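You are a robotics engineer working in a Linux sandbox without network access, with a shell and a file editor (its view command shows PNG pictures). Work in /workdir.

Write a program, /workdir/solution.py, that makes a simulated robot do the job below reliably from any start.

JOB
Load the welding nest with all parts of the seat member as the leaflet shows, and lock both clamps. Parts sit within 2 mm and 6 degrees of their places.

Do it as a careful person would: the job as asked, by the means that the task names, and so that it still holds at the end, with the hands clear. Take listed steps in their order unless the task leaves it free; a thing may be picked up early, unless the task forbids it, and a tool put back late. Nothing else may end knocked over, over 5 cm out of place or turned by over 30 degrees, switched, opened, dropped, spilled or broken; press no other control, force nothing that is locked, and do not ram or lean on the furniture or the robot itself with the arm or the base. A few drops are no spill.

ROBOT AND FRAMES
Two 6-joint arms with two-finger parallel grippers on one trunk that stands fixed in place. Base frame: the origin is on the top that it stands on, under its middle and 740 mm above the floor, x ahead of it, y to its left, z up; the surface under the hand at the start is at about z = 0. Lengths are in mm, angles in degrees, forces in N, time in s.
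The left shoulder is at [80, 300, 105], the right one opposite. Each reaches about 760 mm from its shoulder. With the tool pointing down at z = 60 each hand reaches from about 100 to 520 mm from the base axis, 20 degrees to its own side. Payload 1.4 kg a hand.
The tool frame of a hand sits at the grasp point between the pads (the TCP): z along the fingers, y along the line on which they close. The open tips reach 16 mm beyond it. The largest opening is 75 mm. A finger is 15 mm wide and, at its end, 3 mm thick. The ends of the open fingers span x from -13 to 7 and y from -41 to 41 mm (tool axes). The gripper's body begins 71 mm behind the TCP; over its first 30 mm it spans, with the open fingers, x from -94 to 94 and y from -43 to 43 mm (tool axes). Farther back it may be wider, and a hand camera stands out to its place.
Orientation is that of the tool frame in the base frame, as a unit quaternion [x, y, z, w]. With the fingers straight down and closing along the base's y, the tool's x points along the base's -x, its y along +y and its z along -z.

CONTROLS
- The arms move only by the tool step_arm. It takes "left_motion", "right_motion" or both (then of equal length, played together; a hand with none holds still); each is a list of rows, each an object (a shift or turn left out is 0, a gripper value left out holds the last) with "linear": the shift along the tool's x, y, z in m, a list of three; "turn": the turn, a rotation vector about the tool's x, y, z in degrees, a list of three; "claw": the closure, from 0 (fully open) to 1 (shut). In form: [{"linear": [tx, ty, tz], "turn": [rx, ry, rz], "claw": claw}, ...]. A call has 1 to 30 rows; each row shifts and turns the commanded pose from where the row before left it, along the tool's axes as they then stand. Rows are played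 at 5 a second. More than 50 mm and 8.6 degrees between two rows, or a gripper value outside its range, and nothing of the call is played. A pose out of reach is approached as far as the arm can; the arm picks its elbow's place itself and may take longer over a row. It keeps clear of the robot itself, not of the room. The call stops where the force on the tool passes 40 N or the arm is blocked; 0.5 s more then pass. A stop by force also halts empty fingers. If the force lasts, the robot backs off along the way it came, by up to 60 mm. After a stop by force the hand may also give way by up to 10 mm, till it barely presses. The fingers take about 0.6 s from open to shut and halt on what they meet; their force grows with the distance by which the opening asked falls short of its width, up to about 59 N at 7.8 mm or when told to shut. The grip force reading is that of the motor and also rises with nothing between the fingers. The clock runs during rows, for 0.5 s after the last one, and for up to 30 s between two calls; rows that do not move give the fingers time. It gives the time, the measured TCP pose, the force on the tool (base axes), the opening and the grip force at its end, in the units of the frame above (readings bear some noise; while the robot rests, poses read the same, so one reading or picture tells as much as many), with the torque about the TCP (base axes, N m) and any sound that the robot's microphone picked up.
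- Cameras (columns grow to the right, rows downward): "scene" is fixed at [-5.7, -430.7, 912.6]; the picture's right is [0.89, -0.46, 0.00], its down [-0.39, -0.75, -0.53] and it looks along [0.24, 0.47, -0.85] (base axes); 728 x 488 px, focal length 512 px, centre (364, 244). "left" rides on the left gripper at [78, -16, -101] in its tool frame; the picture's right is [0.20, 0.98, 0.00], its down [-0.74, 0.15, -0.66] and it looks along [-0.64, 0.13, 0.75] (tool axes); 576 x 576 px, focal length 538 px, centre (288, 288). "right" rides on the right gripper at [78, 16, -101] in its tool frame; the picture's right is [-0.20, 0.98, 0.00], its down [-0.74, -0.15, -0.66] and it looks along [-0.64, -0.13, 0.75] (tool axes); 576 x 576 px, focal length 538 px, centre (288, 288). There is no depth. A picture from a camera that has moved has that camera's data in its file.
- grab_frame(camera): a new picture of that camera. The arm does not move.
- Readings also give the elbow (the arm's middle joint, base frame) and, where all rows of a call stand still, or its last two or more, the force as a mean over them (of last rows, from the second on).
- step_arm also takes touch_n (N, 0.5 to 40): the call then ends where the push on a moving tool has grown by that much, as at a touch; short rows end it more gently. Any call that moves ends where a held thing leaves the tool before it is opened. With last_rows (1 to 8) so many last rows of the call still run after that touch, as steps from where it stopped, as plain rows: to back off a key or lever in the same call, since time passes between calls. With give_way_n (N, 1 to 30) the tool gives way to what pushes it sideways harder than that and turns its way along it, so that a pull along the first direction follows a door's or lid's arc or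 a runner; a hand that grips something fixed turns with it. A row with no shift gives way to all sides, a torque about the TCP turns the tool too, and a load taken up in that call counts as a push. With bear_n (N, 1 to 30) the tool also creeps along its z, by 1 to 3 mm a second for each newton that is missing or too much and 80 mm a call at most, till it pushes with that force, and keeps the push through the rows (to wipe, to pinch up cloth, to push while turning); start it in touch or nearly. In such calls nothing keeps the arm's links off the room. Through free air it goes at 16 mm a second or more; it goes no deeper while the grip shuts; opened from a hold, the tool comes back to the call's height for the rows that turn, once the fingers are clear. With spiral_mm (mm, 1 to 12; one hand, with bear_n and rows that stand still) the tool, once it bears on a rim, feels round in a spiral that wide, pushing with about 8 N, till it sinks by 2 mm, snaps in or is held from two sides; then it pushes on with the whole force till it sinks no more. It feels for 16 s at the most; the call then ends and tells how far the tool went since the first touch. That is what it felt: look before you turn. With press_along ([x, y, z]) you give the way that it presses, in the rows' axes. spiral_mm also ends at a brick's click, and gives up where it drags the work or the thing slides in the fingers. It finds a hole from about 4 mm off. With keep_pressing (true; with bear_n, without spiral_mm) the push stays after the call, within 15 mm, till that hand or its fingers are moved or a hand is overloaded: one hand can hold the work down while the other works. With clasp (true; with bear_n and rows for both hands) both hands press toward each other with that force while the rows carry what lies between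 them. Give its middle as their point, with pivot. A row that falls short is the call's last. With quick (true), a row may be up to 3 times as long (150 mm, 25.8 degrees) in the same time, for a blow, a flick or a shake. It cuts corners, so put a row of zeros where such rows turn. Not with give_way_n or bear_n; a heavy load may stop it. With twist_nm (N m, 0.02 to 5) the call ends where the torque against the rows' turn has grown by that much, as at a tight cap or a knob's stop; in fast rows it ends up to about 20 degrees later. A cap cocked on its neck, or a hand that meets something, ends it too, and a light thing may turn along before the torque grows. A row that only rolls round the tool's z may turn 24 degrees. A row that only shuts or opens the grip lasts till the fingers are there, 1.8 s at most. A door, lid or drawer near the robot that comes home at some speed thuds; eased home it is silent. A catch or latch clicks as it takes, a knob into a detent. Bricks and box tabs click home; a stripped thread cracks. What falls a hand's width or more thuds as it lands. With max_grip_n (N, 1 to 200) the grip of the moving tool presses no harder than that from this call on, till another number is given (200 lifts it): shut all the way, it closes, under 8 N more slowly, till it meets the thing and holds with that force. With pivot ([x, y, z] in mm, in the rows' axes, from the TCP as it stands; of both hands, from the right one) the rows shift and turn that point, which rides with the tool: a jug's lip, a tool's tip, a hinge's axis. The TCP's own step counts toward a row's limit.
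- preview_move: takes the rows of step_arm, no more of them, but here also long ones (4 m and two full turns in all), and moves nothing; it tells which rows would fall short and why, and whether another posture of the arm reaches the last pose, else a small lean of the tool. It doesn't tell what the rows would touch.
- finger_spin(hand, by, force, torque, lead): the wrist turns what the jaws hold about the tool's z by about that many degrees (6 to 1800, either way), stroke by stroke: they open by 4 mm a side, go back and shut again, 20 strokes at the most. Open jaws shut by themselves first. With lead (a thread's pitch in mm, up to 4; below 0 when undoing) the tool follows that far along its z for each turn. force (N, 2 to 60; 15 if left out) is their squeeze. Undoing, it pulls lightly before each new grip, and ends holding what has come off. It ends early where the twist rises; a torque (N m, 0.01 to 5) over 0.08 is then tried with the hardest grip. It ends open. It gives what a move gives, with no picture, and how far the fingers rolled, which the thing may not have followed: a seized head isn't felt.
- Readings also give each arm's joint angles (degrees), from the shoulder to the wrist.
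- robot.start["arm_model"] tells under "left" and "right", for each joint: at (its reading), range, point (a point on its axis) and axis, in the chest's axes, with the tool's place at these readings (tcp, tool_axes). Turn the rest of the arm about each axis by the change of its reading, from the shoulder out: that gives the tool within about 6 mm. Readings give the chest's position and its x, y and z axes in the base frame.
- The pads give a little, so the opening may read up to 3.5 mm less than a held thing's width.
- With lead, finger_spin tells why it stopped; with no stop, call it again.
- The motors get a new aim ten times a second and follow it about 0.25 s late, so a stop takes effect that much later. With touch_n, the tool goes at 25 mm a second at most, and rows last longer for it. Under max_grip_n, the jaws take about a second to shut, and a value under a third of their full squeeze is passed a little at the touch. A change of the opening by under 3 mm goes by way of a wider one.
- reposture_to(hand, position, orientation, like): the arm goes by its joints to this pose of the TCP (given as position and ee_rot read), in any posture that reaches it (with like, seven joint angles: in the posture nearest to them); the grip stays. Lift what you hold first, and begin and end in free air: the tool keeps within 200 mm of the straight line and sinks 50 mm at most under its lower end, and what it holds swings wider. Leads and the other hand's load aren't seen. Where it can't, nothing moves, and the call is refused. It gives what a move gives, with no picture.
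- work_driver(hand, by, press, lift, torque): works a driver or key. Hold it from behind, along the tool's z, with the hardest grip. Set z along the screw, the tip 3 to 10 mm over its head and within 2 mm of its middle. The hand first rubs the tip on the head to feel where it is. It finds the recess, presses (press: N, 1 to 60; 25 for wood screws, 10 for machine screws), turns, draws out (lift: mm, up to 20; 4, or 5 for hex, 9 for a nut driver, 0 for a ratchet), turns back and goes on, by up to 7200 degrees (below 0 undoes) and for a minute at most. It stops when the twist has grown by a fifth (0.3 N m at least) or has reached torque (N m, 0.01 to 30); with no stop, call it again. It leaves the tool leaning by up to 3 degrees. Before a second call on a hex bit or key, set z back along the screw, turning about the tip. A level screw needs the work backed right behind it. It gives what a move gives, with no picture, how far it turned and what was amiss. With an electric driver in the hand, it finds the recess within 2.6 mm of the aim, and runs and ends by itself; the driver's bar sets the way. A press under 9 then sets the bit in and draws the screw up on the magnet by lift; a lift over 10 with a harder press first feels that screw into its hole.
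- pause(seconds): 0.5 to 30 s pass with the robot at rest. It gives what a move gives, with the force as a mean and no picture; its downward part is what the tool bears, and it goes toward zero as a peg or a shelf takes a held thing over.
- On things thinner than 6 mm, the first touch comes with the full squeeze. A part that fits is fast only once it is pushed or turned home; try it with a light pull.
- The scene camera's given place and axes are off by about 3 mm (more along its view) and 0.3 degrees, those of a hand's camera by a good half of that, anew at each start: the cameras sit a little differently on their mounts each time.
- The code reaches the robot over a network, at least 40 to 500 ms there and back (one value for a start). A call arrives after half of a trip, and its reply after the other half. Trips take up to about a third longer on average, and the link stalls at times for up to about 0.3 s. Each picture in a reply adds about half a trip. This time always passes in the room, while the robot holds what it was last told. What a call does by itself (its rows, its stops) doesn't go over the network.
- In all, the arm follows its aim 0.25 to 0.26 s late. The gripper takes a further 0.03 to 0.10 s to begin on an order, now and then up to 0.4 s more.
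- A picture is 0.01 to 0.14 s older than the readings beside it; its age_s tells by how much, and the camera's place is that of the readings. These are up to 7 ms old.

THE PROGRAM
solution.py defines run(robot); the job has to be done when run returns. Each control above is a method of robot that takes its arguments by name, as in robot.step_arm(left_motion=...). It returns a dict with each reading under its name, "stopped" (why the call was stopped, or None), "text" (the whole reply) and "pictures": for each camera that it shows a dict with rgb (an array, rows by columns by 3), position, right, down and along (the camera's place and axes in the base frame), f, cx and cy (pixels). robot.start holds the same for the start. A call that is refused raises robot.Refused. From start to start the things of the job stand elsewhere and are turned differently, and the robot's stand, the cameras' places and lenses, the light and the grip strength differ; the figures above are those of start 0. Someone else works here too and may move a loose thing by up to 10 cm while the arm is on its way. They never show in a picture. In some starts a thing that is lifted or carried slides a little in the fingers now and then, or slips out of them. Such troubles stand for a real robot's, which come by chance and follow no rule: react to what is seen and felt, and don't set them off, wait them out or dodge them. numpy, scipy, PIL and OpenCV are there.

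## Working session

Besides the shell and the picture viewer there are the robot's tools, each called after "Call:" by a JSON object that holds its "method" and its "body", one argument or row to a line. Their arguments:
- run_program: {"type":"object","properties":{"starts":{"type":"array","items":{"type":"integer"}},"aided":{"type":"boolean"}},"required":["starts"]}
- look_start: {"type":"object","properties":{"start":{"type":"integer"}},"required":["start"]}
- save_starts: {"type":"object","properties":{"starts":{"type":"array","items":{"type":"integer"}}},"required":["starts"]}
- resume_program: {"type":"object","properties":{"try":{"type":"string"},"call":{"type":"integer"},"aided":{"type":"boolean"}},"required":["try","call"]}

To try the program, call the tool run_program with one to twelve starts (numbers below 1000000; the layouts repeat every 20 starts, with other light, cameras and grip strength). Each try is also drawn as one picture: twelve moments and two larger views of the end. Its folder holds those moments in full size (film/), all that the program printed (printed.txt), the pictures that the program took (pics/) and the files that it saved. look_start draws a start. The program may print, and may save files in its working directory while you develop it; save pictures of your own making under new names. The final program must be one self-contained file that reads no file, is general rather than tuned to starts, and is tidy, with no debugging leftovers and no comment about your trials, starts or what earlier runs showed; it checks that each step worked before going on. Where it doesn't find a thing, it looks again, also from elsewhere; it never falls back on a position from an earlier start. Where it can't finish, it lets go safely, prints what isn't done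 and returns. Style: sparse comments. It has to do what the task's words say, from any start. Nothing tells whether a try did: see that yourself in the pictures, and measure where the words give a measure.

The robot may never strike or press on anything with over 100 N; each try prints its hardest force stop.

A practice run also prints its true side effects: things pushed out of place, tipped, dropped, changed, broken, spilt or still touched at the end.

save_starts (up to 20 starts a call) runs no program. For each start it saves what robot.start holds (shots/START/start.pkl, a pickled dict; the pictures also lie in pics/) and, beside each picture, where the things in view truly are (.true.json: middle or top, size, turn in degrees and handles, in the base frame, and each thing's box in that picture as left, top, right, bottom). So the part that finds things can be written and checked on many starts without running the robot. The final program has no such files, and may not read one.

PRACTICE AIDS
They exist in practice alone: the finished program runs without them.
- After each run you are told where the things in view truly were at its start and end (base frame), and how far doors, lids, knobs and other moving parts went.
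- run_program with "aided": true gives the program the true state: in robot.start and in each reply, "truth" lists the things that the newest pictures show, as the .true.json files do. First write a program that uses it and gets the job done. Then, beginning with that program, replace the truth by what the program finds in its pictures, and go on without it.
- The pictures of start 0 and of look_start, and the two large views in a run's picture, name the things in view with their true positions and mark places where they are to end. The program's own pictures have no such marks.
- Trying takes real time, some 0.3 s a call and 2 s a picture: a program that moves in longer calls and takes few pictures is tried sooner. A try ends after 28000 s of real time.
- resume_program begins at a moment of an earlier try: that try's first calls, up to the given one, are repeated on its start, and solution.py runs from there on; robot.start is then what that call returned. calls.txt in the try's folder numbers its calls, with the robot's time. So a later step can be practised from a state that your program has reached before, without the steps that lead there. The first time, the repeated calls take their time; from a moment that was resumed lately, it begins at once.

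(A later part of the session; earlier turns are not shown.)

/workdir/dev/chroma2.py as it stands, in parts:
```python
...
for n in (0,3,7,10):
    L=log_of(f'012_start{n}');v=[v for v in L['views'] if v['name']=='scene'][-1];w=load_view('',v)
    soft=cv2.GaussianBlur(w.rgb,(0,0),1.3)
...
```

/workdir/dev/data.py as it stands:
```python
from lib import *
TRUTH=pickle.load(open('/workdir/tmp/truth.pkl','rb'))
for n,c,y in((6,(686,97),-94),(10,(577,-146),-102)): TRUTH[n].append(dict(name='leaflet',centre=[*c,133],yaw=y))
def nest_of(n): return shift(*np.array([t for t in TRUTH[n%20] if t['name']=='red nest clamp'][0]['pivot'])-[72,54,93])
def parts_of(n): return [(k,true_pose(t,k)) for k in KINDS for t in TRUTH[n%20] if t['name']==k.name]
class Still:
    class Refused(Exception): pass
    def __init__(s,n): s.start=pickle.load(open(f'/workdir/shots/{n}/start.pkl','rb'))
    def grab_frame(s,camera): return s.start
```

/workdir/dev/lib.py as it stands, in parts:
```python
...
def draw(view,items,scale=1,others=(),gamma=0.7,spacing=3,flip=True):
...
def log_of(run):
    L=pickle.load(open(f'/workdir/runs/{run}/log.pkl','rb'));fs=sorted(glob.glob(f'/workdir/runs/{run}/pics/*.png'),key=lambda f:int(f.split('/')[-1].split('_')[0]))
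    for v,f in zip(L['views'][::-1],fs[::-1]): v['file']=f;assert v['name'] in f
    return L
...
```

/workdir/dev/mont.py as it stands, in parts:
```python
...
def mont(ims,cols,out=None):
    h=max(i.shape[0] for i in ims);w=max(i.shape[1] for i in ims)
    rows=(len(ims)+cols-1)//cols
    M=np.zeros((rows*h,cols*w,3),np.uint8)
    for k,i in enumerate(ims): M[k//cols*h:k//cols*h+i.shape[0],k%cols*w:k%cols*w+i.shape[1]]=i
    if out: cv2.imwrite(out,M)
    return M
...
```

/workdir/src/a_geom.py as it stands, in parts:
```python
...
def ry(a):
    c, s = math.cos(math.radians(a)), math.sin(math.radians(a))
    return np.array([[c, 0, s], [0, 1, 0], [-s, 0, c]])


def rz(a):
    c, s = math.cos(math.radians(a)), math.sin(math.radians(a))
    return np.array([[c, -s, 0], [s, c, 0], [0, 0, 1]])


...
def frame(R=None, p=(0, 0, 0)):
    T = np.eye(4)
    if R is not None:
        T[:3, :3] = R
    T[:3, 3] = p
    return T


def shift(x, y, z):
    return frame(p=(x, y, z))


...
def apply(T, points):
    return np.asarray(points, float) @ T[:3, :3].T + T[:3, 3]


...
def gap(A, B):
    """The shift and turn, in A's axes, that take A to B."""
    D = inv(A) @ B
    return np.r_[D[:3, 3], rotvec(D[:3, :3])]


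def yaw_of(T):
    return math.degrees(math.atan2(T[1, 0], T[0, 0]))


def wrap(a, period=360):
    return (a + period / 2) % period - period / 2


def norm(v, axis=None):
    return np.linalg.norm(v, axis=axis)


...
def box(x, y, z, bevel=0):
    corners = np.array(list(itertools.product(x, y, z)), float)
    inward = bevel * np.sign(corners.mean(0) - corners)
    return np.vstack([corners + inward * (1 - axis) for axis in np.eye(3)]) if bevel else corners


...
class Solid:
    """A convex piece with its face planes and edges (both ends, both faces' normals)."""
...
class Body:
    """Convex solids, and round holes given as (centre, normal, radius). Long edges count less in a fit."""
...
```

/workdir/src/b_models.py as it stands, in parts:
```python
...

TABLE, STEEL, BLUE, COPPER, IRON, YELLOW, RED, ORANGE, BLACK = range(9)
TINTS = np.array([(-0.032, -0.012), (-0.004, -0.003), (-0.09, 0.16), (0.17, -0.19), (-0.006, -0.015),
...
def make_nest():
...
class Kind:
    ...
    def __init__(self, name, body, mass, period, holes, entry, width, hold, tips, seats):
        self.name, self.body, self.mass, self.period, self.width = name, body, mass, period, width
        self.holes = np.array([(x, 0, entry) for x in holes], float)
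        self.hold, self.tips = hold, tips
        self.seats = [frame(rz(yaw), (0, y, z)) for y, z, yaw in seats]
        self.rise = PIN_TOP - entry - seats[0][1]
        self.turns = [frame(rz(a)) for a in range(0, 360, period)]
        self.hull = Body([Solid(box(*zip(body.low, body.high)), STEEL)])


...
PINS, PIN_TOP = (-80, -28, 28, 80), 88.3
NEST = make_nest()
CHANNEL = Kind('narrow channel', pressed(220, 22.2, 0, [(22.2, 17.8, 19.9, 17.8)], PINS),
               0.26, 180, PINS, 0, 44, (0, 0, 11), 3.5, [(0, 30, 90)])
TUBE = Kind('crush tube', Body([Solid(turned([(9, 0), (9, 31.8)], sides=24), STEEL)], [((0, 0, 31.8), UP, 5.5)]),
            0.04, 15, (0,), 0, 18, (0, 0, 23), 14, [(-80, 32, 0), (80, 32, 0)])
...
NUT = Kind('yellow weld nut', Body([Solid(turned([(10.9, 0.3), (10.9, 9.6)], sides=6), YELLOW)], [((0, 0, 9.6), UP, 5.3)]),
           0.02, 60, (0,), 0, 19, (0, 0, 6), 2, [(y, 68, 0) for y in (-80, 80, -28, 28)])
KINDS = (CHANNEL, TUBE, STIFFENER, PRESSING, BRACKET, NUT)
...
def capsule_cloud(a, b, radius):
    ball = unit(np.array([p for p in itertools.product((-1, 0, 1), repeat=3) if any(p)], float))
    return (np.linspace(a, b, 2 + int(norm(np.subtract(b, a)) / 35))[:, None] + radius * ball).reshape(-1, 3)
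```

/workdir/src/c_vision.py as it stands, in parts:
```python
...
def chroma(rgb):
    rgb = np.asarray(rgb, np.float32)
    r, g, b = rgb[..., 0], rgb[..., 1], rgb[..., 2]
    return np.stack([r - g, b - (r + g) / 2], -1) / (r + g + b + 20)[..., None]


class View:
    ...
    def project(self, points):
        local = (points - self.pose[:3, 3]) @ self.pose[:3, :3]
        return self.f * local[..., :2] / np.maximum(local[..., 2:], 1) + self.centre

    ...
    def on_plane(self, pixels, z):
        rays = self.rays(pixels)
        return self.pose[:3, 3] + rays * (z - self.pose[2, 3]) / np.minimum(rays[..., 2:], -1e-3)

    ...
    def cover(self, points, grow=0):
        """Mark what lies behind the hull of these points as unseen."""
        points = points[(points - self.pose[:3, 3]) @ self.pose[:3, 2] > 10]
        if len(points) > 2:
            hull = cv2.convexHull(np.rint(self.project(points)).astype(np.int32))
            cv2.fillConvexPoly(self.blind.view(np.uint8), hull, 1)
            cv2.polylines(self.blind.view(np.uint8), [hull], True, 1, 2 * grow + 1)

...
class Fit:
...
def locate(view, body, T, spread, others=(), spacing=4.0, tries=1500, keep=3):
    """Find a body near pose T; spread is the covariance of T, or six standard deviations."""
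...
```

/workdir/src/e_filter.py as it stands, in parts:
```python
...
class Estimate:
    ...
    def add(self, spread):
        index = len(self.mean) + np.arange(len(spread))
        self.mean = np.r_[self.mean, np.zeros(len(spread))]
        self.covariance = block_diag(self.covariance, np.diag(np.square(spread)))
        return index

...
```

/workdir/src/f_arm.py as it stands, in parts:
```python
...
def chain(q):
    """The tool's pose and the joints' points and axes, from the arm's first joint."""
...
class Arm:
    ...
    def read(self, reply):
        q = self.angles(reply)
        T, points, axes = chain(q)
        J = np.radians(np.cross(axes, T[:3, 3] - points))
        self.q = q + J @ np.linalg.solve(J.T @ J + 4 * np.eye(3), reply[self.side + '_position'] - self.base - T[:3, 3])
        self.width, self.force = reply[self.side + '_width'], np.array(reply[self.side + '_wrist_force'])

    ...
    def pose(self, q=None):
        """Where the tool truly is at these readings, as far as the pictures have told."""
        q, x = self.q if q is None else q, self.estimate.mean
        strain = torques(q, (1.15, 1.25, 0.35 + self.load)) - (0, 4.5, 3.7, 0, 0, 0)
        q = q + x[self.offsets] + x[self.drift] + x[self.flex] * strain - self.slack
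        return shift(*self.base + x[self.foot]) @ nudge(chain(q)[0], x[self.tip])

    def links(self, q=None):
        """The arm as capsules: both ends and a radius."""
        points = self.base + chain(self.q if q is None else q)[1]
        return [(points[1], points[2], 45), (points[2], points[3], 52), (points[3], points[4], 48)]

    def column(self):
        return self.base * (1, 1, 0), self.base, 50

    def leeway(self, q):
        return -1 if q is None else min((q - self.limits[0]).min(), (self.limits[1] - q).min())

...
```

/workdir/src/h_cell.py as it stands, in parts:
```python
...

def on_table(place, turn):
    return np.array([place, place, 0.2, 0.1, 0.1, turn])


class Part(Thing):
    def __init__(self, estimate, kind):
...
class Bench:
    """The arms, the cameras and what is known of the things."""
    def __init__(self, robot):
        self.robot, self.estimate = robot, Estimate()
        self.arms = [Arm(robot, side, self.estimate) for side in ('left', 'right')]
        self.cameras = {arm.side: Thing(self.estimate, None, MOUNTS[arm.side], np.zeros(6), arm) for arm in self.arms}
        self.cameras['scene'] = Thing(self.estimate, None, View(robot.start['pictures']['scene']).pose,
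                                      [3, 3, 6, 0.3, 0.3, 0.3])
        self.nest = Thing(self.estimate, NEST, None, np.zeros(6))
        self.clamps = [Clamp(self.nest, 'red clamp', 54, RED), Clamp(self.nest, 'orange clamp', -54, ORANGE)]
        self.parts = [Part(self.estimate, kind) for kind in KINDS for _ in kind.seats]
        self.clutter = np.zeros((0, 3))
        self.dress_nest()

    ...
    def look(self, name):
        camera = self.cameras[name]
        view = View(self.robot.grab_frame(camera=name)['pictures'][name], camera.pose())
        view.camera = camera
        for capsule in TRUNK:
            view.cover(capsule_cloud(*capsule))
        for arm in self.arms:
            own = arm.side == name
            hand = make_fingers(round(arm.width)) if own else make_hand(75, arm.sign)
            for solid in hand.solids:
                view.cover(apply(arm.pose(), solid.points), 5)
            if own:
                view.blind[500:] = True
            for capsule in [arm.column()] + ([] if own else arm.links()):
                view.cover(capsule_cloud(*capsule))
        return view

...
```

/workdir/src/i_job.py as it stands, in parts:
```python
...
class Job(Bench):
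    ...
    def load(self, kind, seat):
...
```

View /workdir/tmp/m.png

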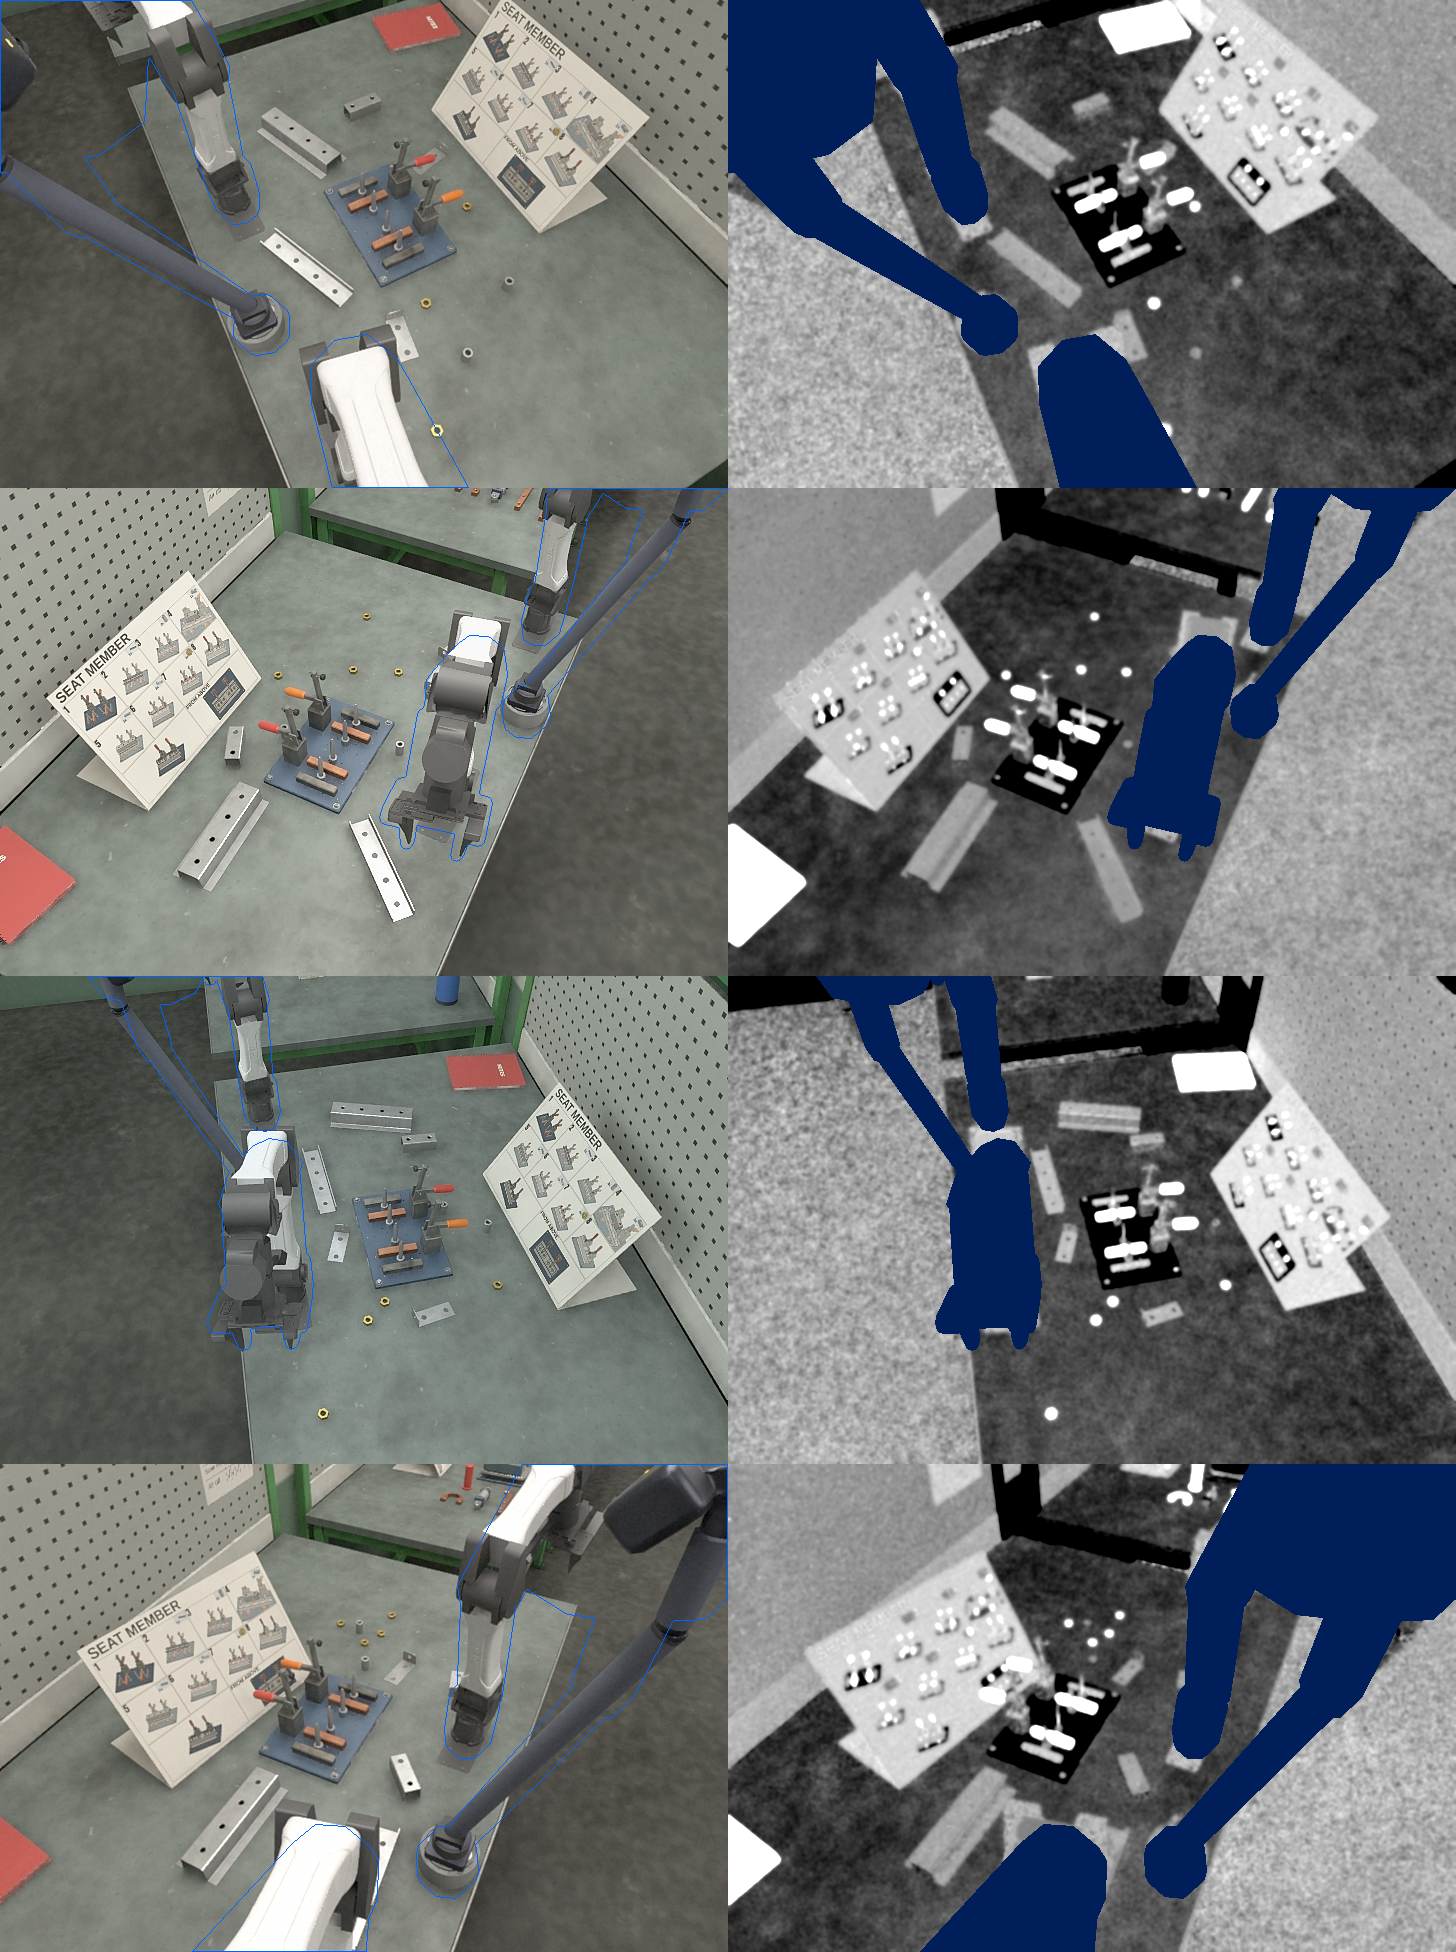

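```bash
cd /workdir; cp -r src tmp/src_v1; cat > src/d_chart.py <<'E'
# ---------------------------------------------------------------- finding things on the table

CELL, CORNER = 2, np.array([-36, -900])
GROUND = np.dstack(np.mgrid[CORNER[0]:800:CELL, CORNER[1]:900:CELL, 0:1]).astype(np.float32)


def on_table(place, turn):
    return np.array([place, place, 0.2, 0.1, 0.1, turn])


def blobs(mask, thickness):
    """The cells of each patch that is at least so thick, the largest first."""
    solid = cv2.morphologyEx(mask.astype(np.uint8), cv2.MORPH_OPEN, np.ones((thickness, thickness)))
    count, labels = cv2.connectedComponents(solid)
    cells = np.argwhere(solid)
    return sorted((cells[labels[solid > 0] == k] for k in range(1, count)), key=len, reverse=True)


class Chart:
    """A view laid flat on the table, with the material in each cell that no known thing hides."""

    def __init__(self, view, known):
        self.view, self.known, self.eye = view, list(known), view.pose[:3, 3].copy()
        masked = copy.copy(view)
        masked.blind = view.blind.copy()
        for body, T in known:
            for solid in body.solids:
                masked.cover(apply(T, solid.points), round(2000 / self.eye[2]))
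        pixels = view.project(GROUND).astype(np.float32)
        seen = cv2.remap((~masked.blind).view(np.uint8), pixels, None, cv2.INTER_NEAREST) > 0
        seen &= norm(GROUND - self.eye, 2) < 2.3 * self.eye[2]
        soft = cv2.remap(cv2.GaussianBlur(view.rgb, (0, 0), 1.3), pixels, None, cv2.INTER_LINEAR,
                         borderMode=cv2.BORDER_REPLICATE)
        self.materials = np.full(seen.shape, UNSEEN)
        if seen.sum() > 1000:
            greenest = np.argsort(chroma(soft[seen])[:, 0])
            self.table = soft[seen][greenest[len(greenest) // 6:len(greenest) // 2]].mean(0)
            red, blue = np.moveaxis(chroma(soft * self.table.mean() / self.table), 2, 0)
            plain = (seen & (np.abs(red) < 0.012) & (np.abs(blue) < 0.03)).astype(np.float32)
            red = red - cv2.blur(red * plain, (61, 61)) / (cv2.blur(plain, (61, 61)) + 0.02)
            self.materials = np.select([~seen, blue > 0.05, red > 0.15, blue < -0.06, np.abs(red - 0.02) > 0.045, red > 0.008],
                                       [UNSEEN, BLUE, RED, YELLOW, BLACK, STEEL], TABLE)

    def outlines(self, body, T):
        for points in [s.points for s in body.solids] if len(body.solids) < 3 else [body.points]:
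            points = apply(T, points)
            flat = self.eye[:2] + (points - self.eye)[:, :2] * self.eye[2] / np.maximum(self.eye[2] - points[:, 2:], 20)
            yield cv2.convexHull(np.rint((flat - CORNER) / CELL).astype(np.int32))[:, 0]

    def shadow(self, body, T, grow=0):
        """The cells that a body hides."""
        mask = np.zeros(self.materials.shape, np.uint8)
        for outline in self.outlines(body, T):
            cv2.fillConvexPoly(mask, outline[:, ::-1].copy(), 1)
            cv2.polylines(mask, [outline[:, ::-1].copy()], True, 1, 2 * grow + 1)
        return mask > 0

    def above(self, cells, z):
        """Where on the table something of twice this height stands that hides these cells."""
        flat = CORNER + CELL * cells.mean(0)
        return shift(*flat + (self.eye[:2] - flat) * z / self.eye[2], 0)

    def slide(self, body, T, worth, cells):
        """Shift a body to where it hides the most worth near these cells: that sum, its mean and the pose."""
        outlines = list(self.outlines(body, T))
        low = np.vstack(outlines).min(0)
        size = np.vstack(outlines).max(0) - low + 1
        stamp = np.zeros(size, np.float32)
        for outline in outlines:
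            cv2.fillConvexPoly(stamp, (outline - low)[:, ::-1].copy(), 1)
        first, last = np.maximum(cells.min(0) - size // 2 - 2, 0), cells.max(0) + size // 2 + 3
        window = worth[first[0]:last[0], first[1]:last[1]]
        if (window.shape < size).any() or stamp.sum() > 4 * len(cells):
            return 0, 0, T
        _, gain, _, place = cv2.minMaxLoc(cv2.matchTemplate(window, stamp, cv2.TM_CCORR))
        return gain, gain / stamp.sum(), shift(*CELL * (first + place[::-1] - low), 0) @ T

    def likeness(self, kind, T):
        """The share of a part that is in sight, and how well its colour and the table round it show there."""
        inside = self.shadow(kind.body, T)
        within, around = self.materials[inside], self.materials[self.shadow(kind.body, T, 4) & ~inside]
        shown = (within != UNSEEN).sum() + 1
        return shown / (len(within) + 1), (within == kind.material).sum() / shown - (around == kind.material).sum() / (len(around) + 1)

    def explain(self, cells, material):
        """The part that best explains a patch, as its kind and fit; or None."""
        worth = np.select([self.materials == material, self.materials == TABLE], [1, -1], -0.15).astype(np.float32)
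        guesses = [(*self.slide(kind.body, self.above(cells, kind.body.high[2] / 2) @ pose, worth, cells), kind)
                   for kind in KINDS if kind.material == material for pose in kind.lying]
        guesses = sorted((guess for guess in guesses if guess[1] > 0.25), key=lambda guess: -guess[0])
        best, tried = (0, None), []
        for gain, _, T, kind in guesses:
            if gain ** 0.7 * 0.9 < best[0] or len(tried) == 8:
                break
            if any(kind is other and kind.apart(T, pose) < 25 for other, pose in tried):
                continue
            tried.append((kind, T))
            fit = locate(self.view, kind.body, T, [4, 4, 2, 1, 1, 5], self.known, 3.0, 500, 2)
            share, likeness = self.likeness(kind, fit.pose)
            if fit.score > 0.5 and share > 0.55 and likeness > 0.4:
                value = max(worth[self.shadow(kind.body, fit.pose)].sum(), 0) ** 0.7 * fit.score
                best = max(best, (value, (kind, fit)), key=lambda option: option[0])
        return best[1]

    def parts(self, expected):
        """The parts in those patches that the expected bodies do not account for."""
        strange = np.ones(self.materials.shape, bool)
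        for body, T in expected:
            strange &= ~self.shadow(body, T, 3)
        for material in (YELLOW, STEEL):
            while True:
                odd = blobs((self.materials == material) & strange, 3)
                if not odd or len(odd[0]) < 35:
                    break
                cells = next(c for c in blobs(self.materials == material, 3) if (c == odd[0][0]).all(1).any())
                found = self.explain(cells, material)
                if found:
                    self.known.append((found[0].body, found[1].pose))
                    self.materials[self.shadow(*self.known[-1], 2)] = UNSEEN
                    yield found
                else:
                    strange[tuple(cells.T)] = False

    def turn_about(self, body, T, spread, yaws):
        fits = [locate(self.view, body, T @ frame(rz(yaw)), [spread, spread, 3, 0.5, 0.5, 9], self.known) for yaw in yaws]
        return max(fits, key=lambda fit: fit.score * min(1, 2 * fit.share))

    def nest(self, body):
        blue = blobs(self.materials == BLUE, 5)
        if not blue:
            return Fit(None)
        cells = np.vstack([c for c in blue if norm(c.mean(0) - blue[0].mean(0)) < 250 / CELL])
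        return self.turn_about(body, self.above(cells, 12) @ shift(-15, 0, 0), 20, range(0, 360, 30))

    def leaflet(self):
        bright = cv2.blur(self.view.rgb.min(2), (5, 5)) * ~self.view.blind
        paper = blobs(bright > 0.85 * np.percentile(bright, 97), 5)
        if not paper:
            return Fit(None)
        x, y, _ = self.view.on_plane(paper[0].mean(0)[::-1], 132)
        return self.turn_about(LEAFLET, shift(x + 22, y, 0), 30, range(-135, -44, 15))
E
python3 - <<'E'
import re
p='/workdir/src/b_models.py';s=open(p).read()
s=s.replace("TABLE, STEEL, BLUE, COPPER, IRON, YELLOW, RED, ORANGE, BLACK = range(9)","TABLE, STEEL, BLUE, COPPER, IRON, YELLOW, RED, ORANGE, BLACK, UNSEEN = range(10)")
s=s.replace("""        self.hull = Body([Solid(box(*zip(body.low, body.high)), STEEL)])
""","""        self.lying = [frame(rz(a)) for a in range(0, period, 15)]
        self.hull = Body([Solid(box(*zip(body.low, body.high)), STEEL)])
        self.material = body.solids[0].material

    def apart(self, A, B):
        \"\"\"How much two poses differ, in mm and degrees alike.\"\"\"
        return min(norm(gap(A @ turn, B)) for turn in self.turns)
""")
s=s.replace("NEST = make_nest()\n","""NEST = make_nest()
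LEAFLET = Body([Solid([(x, y + d, z) for x in (-210, 210) for d in (0, 2) for y, z in ((-96.5, 1), (52, 263))], STEEL),
                Solid(box((-210, 210), (-95, 96.5), (0, 1.5)), STEEL)])
""")
open(p,'w').write(s)
p='/workdir/src/f_arm.py';s=open(p).read()
s=s.replace("""        points = self.base + chain(self.q if q is None else q)[1]
        return [(points[1], points[2], 45), (points[2], points[3], 52), (points[3], points[4], 48)]
""","""        q = self.q if q is None else q
        points = self.base + chain(q)[1]
        knee = points[2] + rz(q[0]) @ ry(q[1] + q[2]) @ (30, 0, 45)
        return [(points[1], points[2], 47), (points[2], knee, 52), (knee, points[3], 48), (points[3], points[4], 48)]
""")
open(p,'w').write(s)
p='/workdir/src/h_cell.py';s=open(p).read()
s=s.replace('''def on_table(place, turn):
    return np.array([place, place, 0.2, 0.1, 0.1, turn])


''','')
s=s.replace("""            for capsule in [arm.column()] + ([] if own else arm.links()):
                view.cover(capsule_cloud(*capsule))
""","""            for a, b, radius in [arm.column()] + ([] if own else arm.links()):
                view.cover(capsule_cloud(a, b, radius + 10 * (b[2] > 200)))
            view.cover(arm.plate())
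""")
open(p,'w').write(s)
p='/workdir/src/f_arm.py';s=open(p).read()
s=s.replace("""    def leeway(self, q):""","""    def plate(self):
        return np.mgrid[-40:41:10, -104:105:8, 8:9].reshape(3, -1).T + self.base * (1, 1, 0)

    def leeway(self, q):""")
open(p,'w').write(s)
E
cat > dev/det1.py <<'E'
from data import *
ims=[];tot=[0,0,0]
cases=[('s',n) for n in range(int(sys.argv[1]),int(sys.argv[2]))] if len(sys.argv)>2 else [('r',n) for n in (0,1,2,3,4,5,6,7,8,10)]
for k,n in cases:
    r=Still(n);b=Bench(r)
    if k=='r':
        L=log_of(f'012_start{n}');v=[v for v in L['views'] if v['name']=='scene'][-1]
        p=json.load(open(v['file'][:-3]+'json'));p['rgb']=cv2.imread(v['file'])[...,::-1];r.start['pictures']['scene']=p
        for a,q in zip(b.arms,v['q']): a.q=q
    t=time.time();w=b.look('scene');c=Chart(w,[]);N=c.nest(b.nest.body);t1=time.time();c.known=[(b.nest.body,N.pose)];F=c.leaflet();t2=time.time()
    lf=[t for t in TRUTH[n%20] if t['name']=='leaflet'][0]
    line=f"{n} nest {N.score:.2f} {norm(gap(nest_of(n),N.pose)):.0f} leaf {F.score:.2f} {norm(F.pose[:2,3]-lf['centre'][:2]):.0f} {wrap(yaw_of(F.pose)-lf['yaw']):.0f}|"
    c=Chart(w,[(b.nest.body,N.pose),(LEAFLET,F.pose)]);vis=[c.likeness(k,T) for k,T in parts_of(n)];mats=c.materials.copy();found=list(c.parts([]));t3=time.time();hit=set();bad=0
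    for kind,f in found:
        d=[kind.apart(T,f.pose) if k is kind else 999 for k,T in parts_of(n)];i=int(np.argmin(d))
        if d[i]<(35 if kind is NUT else 18): hit.add(i);line+=f' {f.score*100:.0f}';tot[0]+=1
        else: line+=f' FALSE {kind.name} {f.pose[:2,3].round()} {f.score:.2f} d{d[i]:.0f}';bad=1;tot[1]+=1
    for i,(k,T) in enumerate(parts_of(n)):
        if i not in hit and vis[i][0]>.65: line+=f' MISS {k.name} {T[:2,3].round()} {np.round(vis[i],2)}';bad=1;tot[2]+=1
    print(line,f'| t {t1-t:.1f} {t2-t1:.1f} {t3-t2:.1f}')
    if bad or N.score<.5 or F.score<.5: im=draw(w,[(k.body,f.pose) for k,f in found]+[(b.nest.body,N.pose),(LEAFLET,F.pose)],1,spacing=1.5);cv2.putText(im,str(n),(5,20),0,.7,(0,255,255));ims.append(im)
print(tot)
if ims: mont(ims[:6],2,'tmp/m.png')
E
python3 dev/det1.py
```

```text
0 nest 0.74 7 leaf 0.88 8 0| 81 85 87 80 76 70 76 MISS crush tube [ 314. -233.] [1.   0.44] | t 1.8 0.6 1.0
1 nest 0.67 6 leaf 0.87 2 -0| 80 80 72 88 86 FALSE seat bracket [508. 282.] 0.73 d548 83 MISS crush tube [ 330. -363.] [1.   0.07] MISS crush tube [ 300. -158.] [1.   0.16] MISS short stiffener [487. 292.] [1.   0.44] | t 1.1 0.4 1.1
2 nest 0.76 7 leaf 0.91 1 0| 84 86 87 83 FALSE narrow channel [372. 524.] 0.61 d236 78 82 87 FALSE seat bracket [349. 436.] 0.52 d498 76 85 | t 1.1 0.4 1.2
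3 nest 0.71 9 leaf 0.88 9 1| FALSE yellow weld nut [ 290. -802.] 0.71 d693 77 76 66 77 86 84 FALSE short stiffener [ 154. -419.] 0.53 d893 86 FALSE crush tube [ 262. -223.] 0.72 d461 MISS crush tube [202. 234.] [1.  0.1] | t 1.4 0.6 2.1
4 nest 0.68 6 leaf 0.91 8 -0| FALSE yellow weld nut [ 194. -772.] 0.69 d702 FALSE yellow weld nut [ 276. -794.] 0.62 d699 FALSE yellow weld nut [ 425. -811.] 0.81 d699 71 74 73 89 83 82 FALSE seat bracket [517. 413.] 0.78 d445 MISS crush tube [415. 109.] [0.97 0.34] MISS crush tube [309. 110.] [1.   0.13] MISS short stiffener [502. 430.] [1.   0.52] | t 1.0 0.4 1.2
5 nest 0.72 3 leaf 0.88 4 -0| 72 85 81 79 | t 1.2 0.5 1.1
6 nest 0.67 5 leaf 0.91 5 0| 86 75 70 82 72 81 93 79 80 MISS crush tube [444.   5.] [1.   0.43] | t 1.5 0.5 0.8
7 nest 0.75 3 leaf 0.93 3 0| 80 85 84 79 92 89 81 77 82 MISS crush tube [ 540. -225.] [1.   0.52] | t 1.1 0.3 1.2Traceback (most recent call last):
  File "/workdir/dev/det1.py", line 11, in <module>
    lf=[t for t in TRUTH[n%20] if t['name']=='leaflet'][0]
       ~~~~~~~~~~~~~~~~~~~~~~~~~~~~~~~~~~~~~~~~~~~~~~~~^^^
IndexError: list index out of range
```

```bash
cd /workdir; cat > dev/det2.py <<'E'
from data import *
ims=[];COL=np.array([(60,90,60),(230,230,230),(255,0,0),(0,0,0),(0,0,0),(0,220,255),(0,0,255),(0,0,0),(120,0,120),(30,30,30)],np.uint8)
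for n in (1,2,4):
    r=Still(n);b=Bench(r)
    L=log_of(f'012_start{n}');v=[v for v in L['views'] if v['name']=='scene'][-1]
    p=json.load(open(v['file'][:-3]+'json'));p['rgb']=cv2.imread(v['file'])[...,::-1];r.start['pictures']['scene']=p
    for a,q in zip(b.arms,v['q']): a.q=q
    w=b.look('scene');c=Chart(w,[]);N=c.nest(b.nest.body);c.known=[(b.nest.body,N.pose)];F=c.leaflet()
    c=Chart(w,[(b.nest.body,N.pose),(LEAFLET,F.pose)]);y=int((N.pose[1,3]+900)/2)
    px=w.project(GROUND).astype(np.float32);rgb=cv2.remap(w.rgb,px,None,1);soft=cv2.remap(cv2.GaussianBlur(w.rgb,(0,0),1.3),px,None,1);ch=chroma(soft*c.table.mean()/c.table)
    g=lambda x:cv2.cvtColor(np.clip(x/0.02*100+100,0,255).astype(np.uint8),cv2.COLOR_GRAY2BGR)
    ims+=[i[:320,y-230:y+230] for i in(rgb[...,::-1].astype(np.uint8),g(ch[...,0]),g(ch[...,1]),COL[c.materials])]
mont(ims,4,'tmp/m.png')
E
python3 dev/det2.py
```

```text
(no output)
```

View /workdir/tmp/m.png

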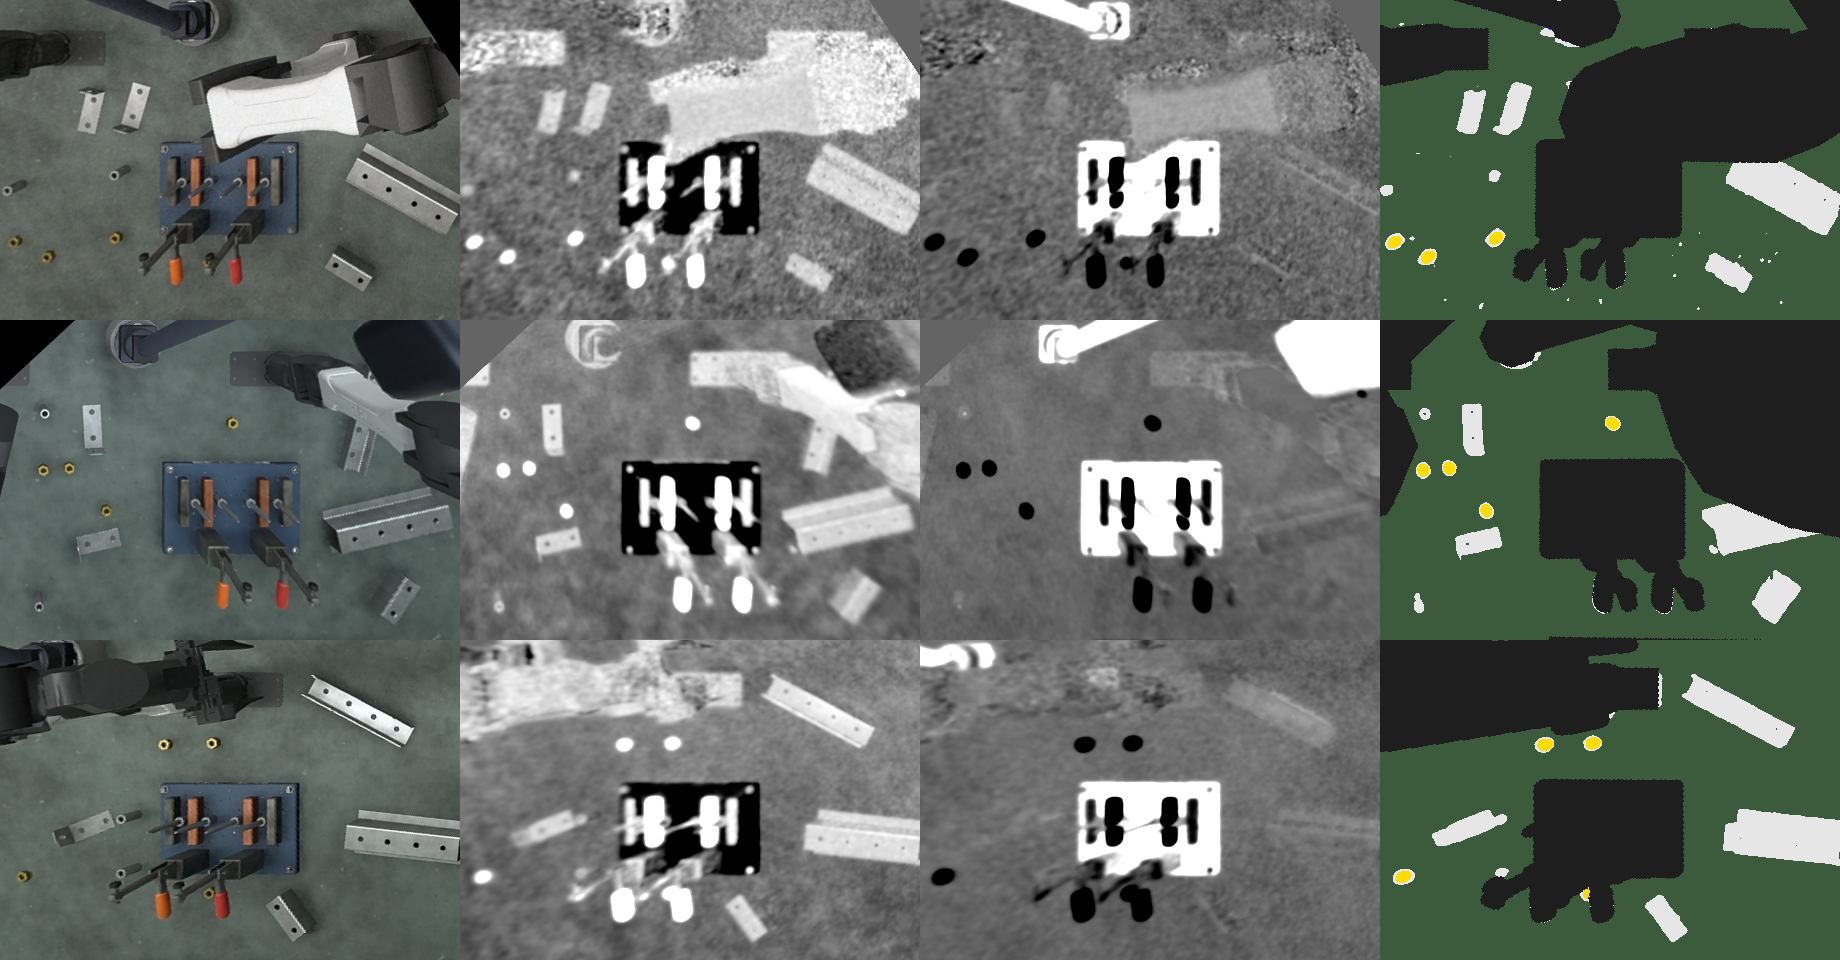

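```bash
cd /workdir; python3 - <<'E'
p='/workdir/src/d_chart.py';s=open(p).read()
a=s.index("        self.materials = np.full(seen.shape, UNSEEN)");b=s.index("    def outlines")
s=s[:a]+"        self.materials = classify(soft, seen) if seen.sum() > 1000 else np.full(seen.shape, UNSEEN)\n\n"+s[b:]
s=s.replace('''class Chart:''','''def classify(rgb, seen):
    """The material in each cell. Steel is less green than the table, or darker where it mirrors the table."""
    greenest = np.argsort(chroma(rgb[seen])[:, 0])
    table = np.median(rgb[seen][greenest[len(greenest) // 6:len(greenest) // 2]], 0)
    red, blue = np.moveaxis(chroma(rgb * table.mean() / table), 2, 0)
    plain = (seen & (np.abs(red) < 0.012) & (np.abs(blue) < 0.03)).astype(np.float32)
    red, light = (layer - cv2.blur(layer * plain, (51, 51)) / (cv2.blur(plain, (51, 51)) + 0.01)
                  for layer in (red, np.log((rgb.sum(2) + 10) / (table.sum() + 10))))
    steel = np.maximum(red / 0.009, 0) ** 2 + (light / 0.22) ** 2 > 1
    return np.select([~seen, blue > 0.05, red > 0.15, blue < -0.06, np.abs(red - 0.02) > 0.05, steel],
                     [UNSEEN, BLUE, RED, YELLOW, BLACK, STEEL], TABLE)


class Chart:''')
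s=s.replace("def __init__(self, view, known):","def __init__(self, view, known, area=True):").replace("seen &= norm(GROUND - self.eye, 2) < 2.3 * self.eye[2]","seen &= area & (norm(GROUND - self.eye, 2) < 2.3 * self.eye[2])")
open(p,'w').write(s)
p='/workdir/dev/det1.py';s=open(p).read()
s=s.replace("lf=[t for t in TRUTH[n%20] if t['name']=='leaflet'][0]","lf=([t for t in TRUTH[n%20] if t['name']=='leaflet']+[dict(centre=F.pose[:3,3],yaw=yaw_of(F.pose))])[0]")
s=s.replace("(LEAFLET,F.pose)]);vis","(LEAFLET,F.pose)],abs(GROUND[...,1]-N.pose[1,3])<600);vis")
open(p,'w').write(s)
E
python3 dev/det1.py; python3 dev/det1.py 20 40
```

```text
0 nest 0.73 7 leaf 0.88 8 0| 81 85 88 81 77 70 76 82 | t 1.1 0.4 0.7
1 nest 0.68 6 leaf 0.87 2 -0| 80 80 72 88 86 86 81 68 75 | t 1.1 0.4 0.5
2 nest 0.76 7 leaf 0.91 1 0| 84 86 87 83 FALSE narrow channel [372. 521.] 0.58 d235 78 81 87 FALSE seat bracket [350. 438.] 0.54 d501 76 85 | t 1.1 0.4 1.1
3 nest 0.71 9 leaf 0.88 9 1| 77 76 66 77 87 84 85 FALSE crush tube [ 262. -222.] 0.73 d460 83 | t 1.1 0.4 0.6
4 nest 0.68 6 leaf 0.91 8 -0| 72 74 73 90 83 81 83 67 68 | t 1.2 0.4 0.6
5 nest 0.73 4 leaf 0.88 4 -0| 69 85 82 80 | t 1.1 0.4 0.5
6 nest 0.68 5 leaf 0.91 5 0| 86 75 70 81 69 81 93 79 77 80 | t 1.2 0.4 0.7
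7 nest 0.75 3 leaf 0.93 3 0| 80 85 84 79 92 89 81 77 82 72 | t 1.1 0.4 0.7
8 nest 0.73 10 leaf 0.89 0 0| 83 84 83 70 79 | t 1.1 0.4 0.5
10 nest 0.69 8 leaf 0.87 2 0| 74 69 68 72 84 72 79 69 68 | t 1.1 0.4 0.8
[81, 3, 0]
20 nest 0.78 8 leaf 0.85 7 0| 68 84 81 83 76 63 | t 1.3 0.4 0.8
21 nest 0.72 14 leaf 0.87 17 -0| 76 77 84 FALSE flanged pressing [323. 374.] 0.81 d26 FALSE narrow channel [146. 110.] 0.77 d20 FALSE short stiffener [468. 268.] 0.73 d30 77 MISS narrow channel [157. 126.] [1.   0.46] MISS short stiffener [487. 292.] [0.73 0.43] MISS flanged pressing [339. 395.] [1.   0.57] | t 1.1 0.4 0.7
22 nest 0.76 5 leaf 0.78 4 -0| 75 77 81 82 82 FALSE seat bracket [223. 453.] 0.55 d549 79 | t 1.2 0.4 0.7
23 nest 0.75 13 leaf 0.88 13 0| 78 78 79 FALSE narrow channel [423. 557.] 0.51 d315 83 FALSE seat bracket [ 216. -115.] 0.61 d180 77 | t 1.1 0.4 1.0
24 nest 0.75 12 leaf 0.86 9 -1| 72 87 79 82 75 66 | t 1.2 0.4 0.5
25 nest 0.71 15 leaf 0.91 14 0| 69 74 84 84 85 69 MISS crush tube [437. 140.] [0.72 0.03] MISS yellow weld nut [382. 104.] [0.81 0.1 ] | t 1.0 0.4 0.7
26 nest 0.76 9 leaf 0.88 5 -0| 81 80 79 78 79 79 FALSE seat bracket [567. 446.] 0.52 d649 FALSE seat bracket [264. 537.] 0.54 d637 69 81 | t 1.1 0.4 1.1
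27 nest 0.76 6 leaf 0.87 10 -0| 72 80 79 77 FALSE seat bracket [260. 234.] 0.57 d443 61 74 FALSE seat bracket [295. 220.] 0.53 d437 60 | t 1.0 0.3 0.8
28 nest 0.76 7 leaf 0.81 0 0| 74 74 76 77 78 FALSE seat bracket [ 281. -140.] 0.53 d180 72 77 | t 1.1 0.4 0.7
29 nest 0.72 5 leaf 0.85 0 0| 76 82 75 81 83 FALSE seat bracket [665. 440.] 0.75 d613 81 FALSE crush tube [ 451. -105.] 0.53 d175 78 81 MISS short stiffener [652. 426.] [0.96 0.63] | t 1.0 0.4 0.8
30 nest 0.62 5 leaf 0.91 3 0| 72 66 71 70 77 78 87 54 69 | t 1.1 0.4 0.8
31 nest 0.74 4 leaf 0.89 5 -1| 79 79 81 82 78 82 78 69 MISS narrow channel [ 44. 149.] [1.   0.77] | t 1.2 0.6 1.2
32 nest 0.74 9 leaf 0.83 4 -0| 67 68 83 82 82 68 | t 1.2 0.4 0.5
33 nest 0.81 2 leaf 0.90 3 0| 79 83 73 85 83 85 79 85 75 78 86 | t 1.2 0.4 1.0
34 nest 0.80 4 leaf 0.87 3 0| 76 75 79 80 FALSE short stiffener [728. 568.] 0.71 d327 80 80 | t 1.2 0.5 0.8
35 nest 0.72 17 leaf 0.87 9 -0| 69 78 78 75 73 69 FALSE crush tube [-13. -60.] 0.55 d306 | t 1.1 0.5 0.7
36 nest 0.75 5 leaf 0.88 4 0| 76 82 79 81 FALSE crush tube [544. 350.] 0.55 d443 76 | t 1.2 0.5 0.7
37 nest 0.66 5 leaf 0.87 4 -0| 73 69 77 81 85 81 81 79 FALSE seat bracket [520. 254.] 0.53 d307 84 | t 1.2 0.4 1.0
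38 nest 0.66 5 leaf 0.88 0 0| 76 74 80 67 83 83 80 77 83 79 | t 1.2 0.5 0.9
39 nest 0.77 4 leaf 0.83 5 -0| 70 78 75 77 FALSE short stiffener [261.  17.] 0.52 d303 82 FALSE crush tube [ 33. 148.] 0.66 d570 78 68 | t 1.0 0.4 0.7
[140, 19, 7]
```

```bash
cd /workdir; sed -i 's/fit.score > 0.5 and share/fit.score > 0.6 and share/' src/d_chart.py; sed -i "s/^cases=.*/cases=[('s',n) for n in eval(sys.argv[1])] if len(sys.argv)>1 else [('r',n) for n in (0,1,2,3,4,5,6,7,8,10)]/; s/35 if kind is NUT else 18/45 if kind is NUT else 33/; s/    print(line,f/    if bad: print(line,f/; s/ims\[:6\]/ims[:4]/" dev/det1.py; python3 dev/det1.py "range(20)"; python3 dev/det1.py 29,31,34,39
```

```text
4 nest 0.70 6 leaf 0.91 8 -0| 74 89 82 83 85 65 FALSE crush tube [ 21. -96.] 0.61 d354 | t 1.5 0.3 0.7
6 nest 0.68 5 leaf 0.91 5 0| 83 75 81 70 78 93 FALSE short stiffener [ 138. -195.] 0.88 d727 77 78 MISS seat bracket [ 142. -191.] [0.73 0.79] | t 0.9 0.3 0.6
9 nest 0.72 3 leaf 0.87 0 0| 78 77 86 84 FALSE seat bracket [670. 439.] 0.76 d613 86 85 64 84 MISS short stiffener [652. 426.] [1.  0.7] MISS yellow weld nut [95. -6.] [1.   0.73] | t 0.9 0.3 1.2
11 nest 0.71 8 leaf 0.83 5 -0| 66 78 77 84 79 76 64 MISS narrow channel [ 44. 149.] [1.   0.59] MISS crush tube [ 493. -100.] [0.99 0.4 ] | t 1.0 0.4 0.7
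12 nest 0.76 11 leaf 0.90 13 -1| 84 86 84 88 82 78 MISS crush tube [468. 219.] [0.97 0.07] | t 0.9 0.4 0.7
16 nest 0.77 9 leaf 0.84 6 0| 79 80 85 77 79 76 MISS crush tube [ 545. -249.] [0.77 0.3 ] | t 1.1 0.5 0.7
17 nest 0.80 4 leaf 0.87 4 -0| 81 80 80 72 82 78 77 MISS crush tube [446. 224.] [0.7  0.37] | t 1.2 0.5 1.1
[147, 3, 8]
29 nest 0.72 5 leaf 0.85 0 0| 76 82 75 81 83 FALSE seat bracket [665. 440.] 0.75 d613 81 78 81 MISS short stiffener [652. 426.] [0.96 0.63] | t 1.0 0.3 0.7
31 nest 0.74 4 leaf 0.89 5 -1| 79 79 81 82 78 82 78 69 MISS narrow channel [ 44. 149.] [1.   0.77] | t 1.1 0.4 1.0
34 nest 0.80 4 leaf 0.87 3 0| 76 75 79 80 FALSE short stiffener [728. 568.] 0.71 d327 80 80 | t 1.0 0.4 0.7
39 nest 0.77 4 leaf 0.83 5 -0| 70 78 75 77 82 FALSE crush tube [ 33. 148.] 0.66 d570 78 68 | t 1.0 0.4 0.6
[29, 3, 2]
```

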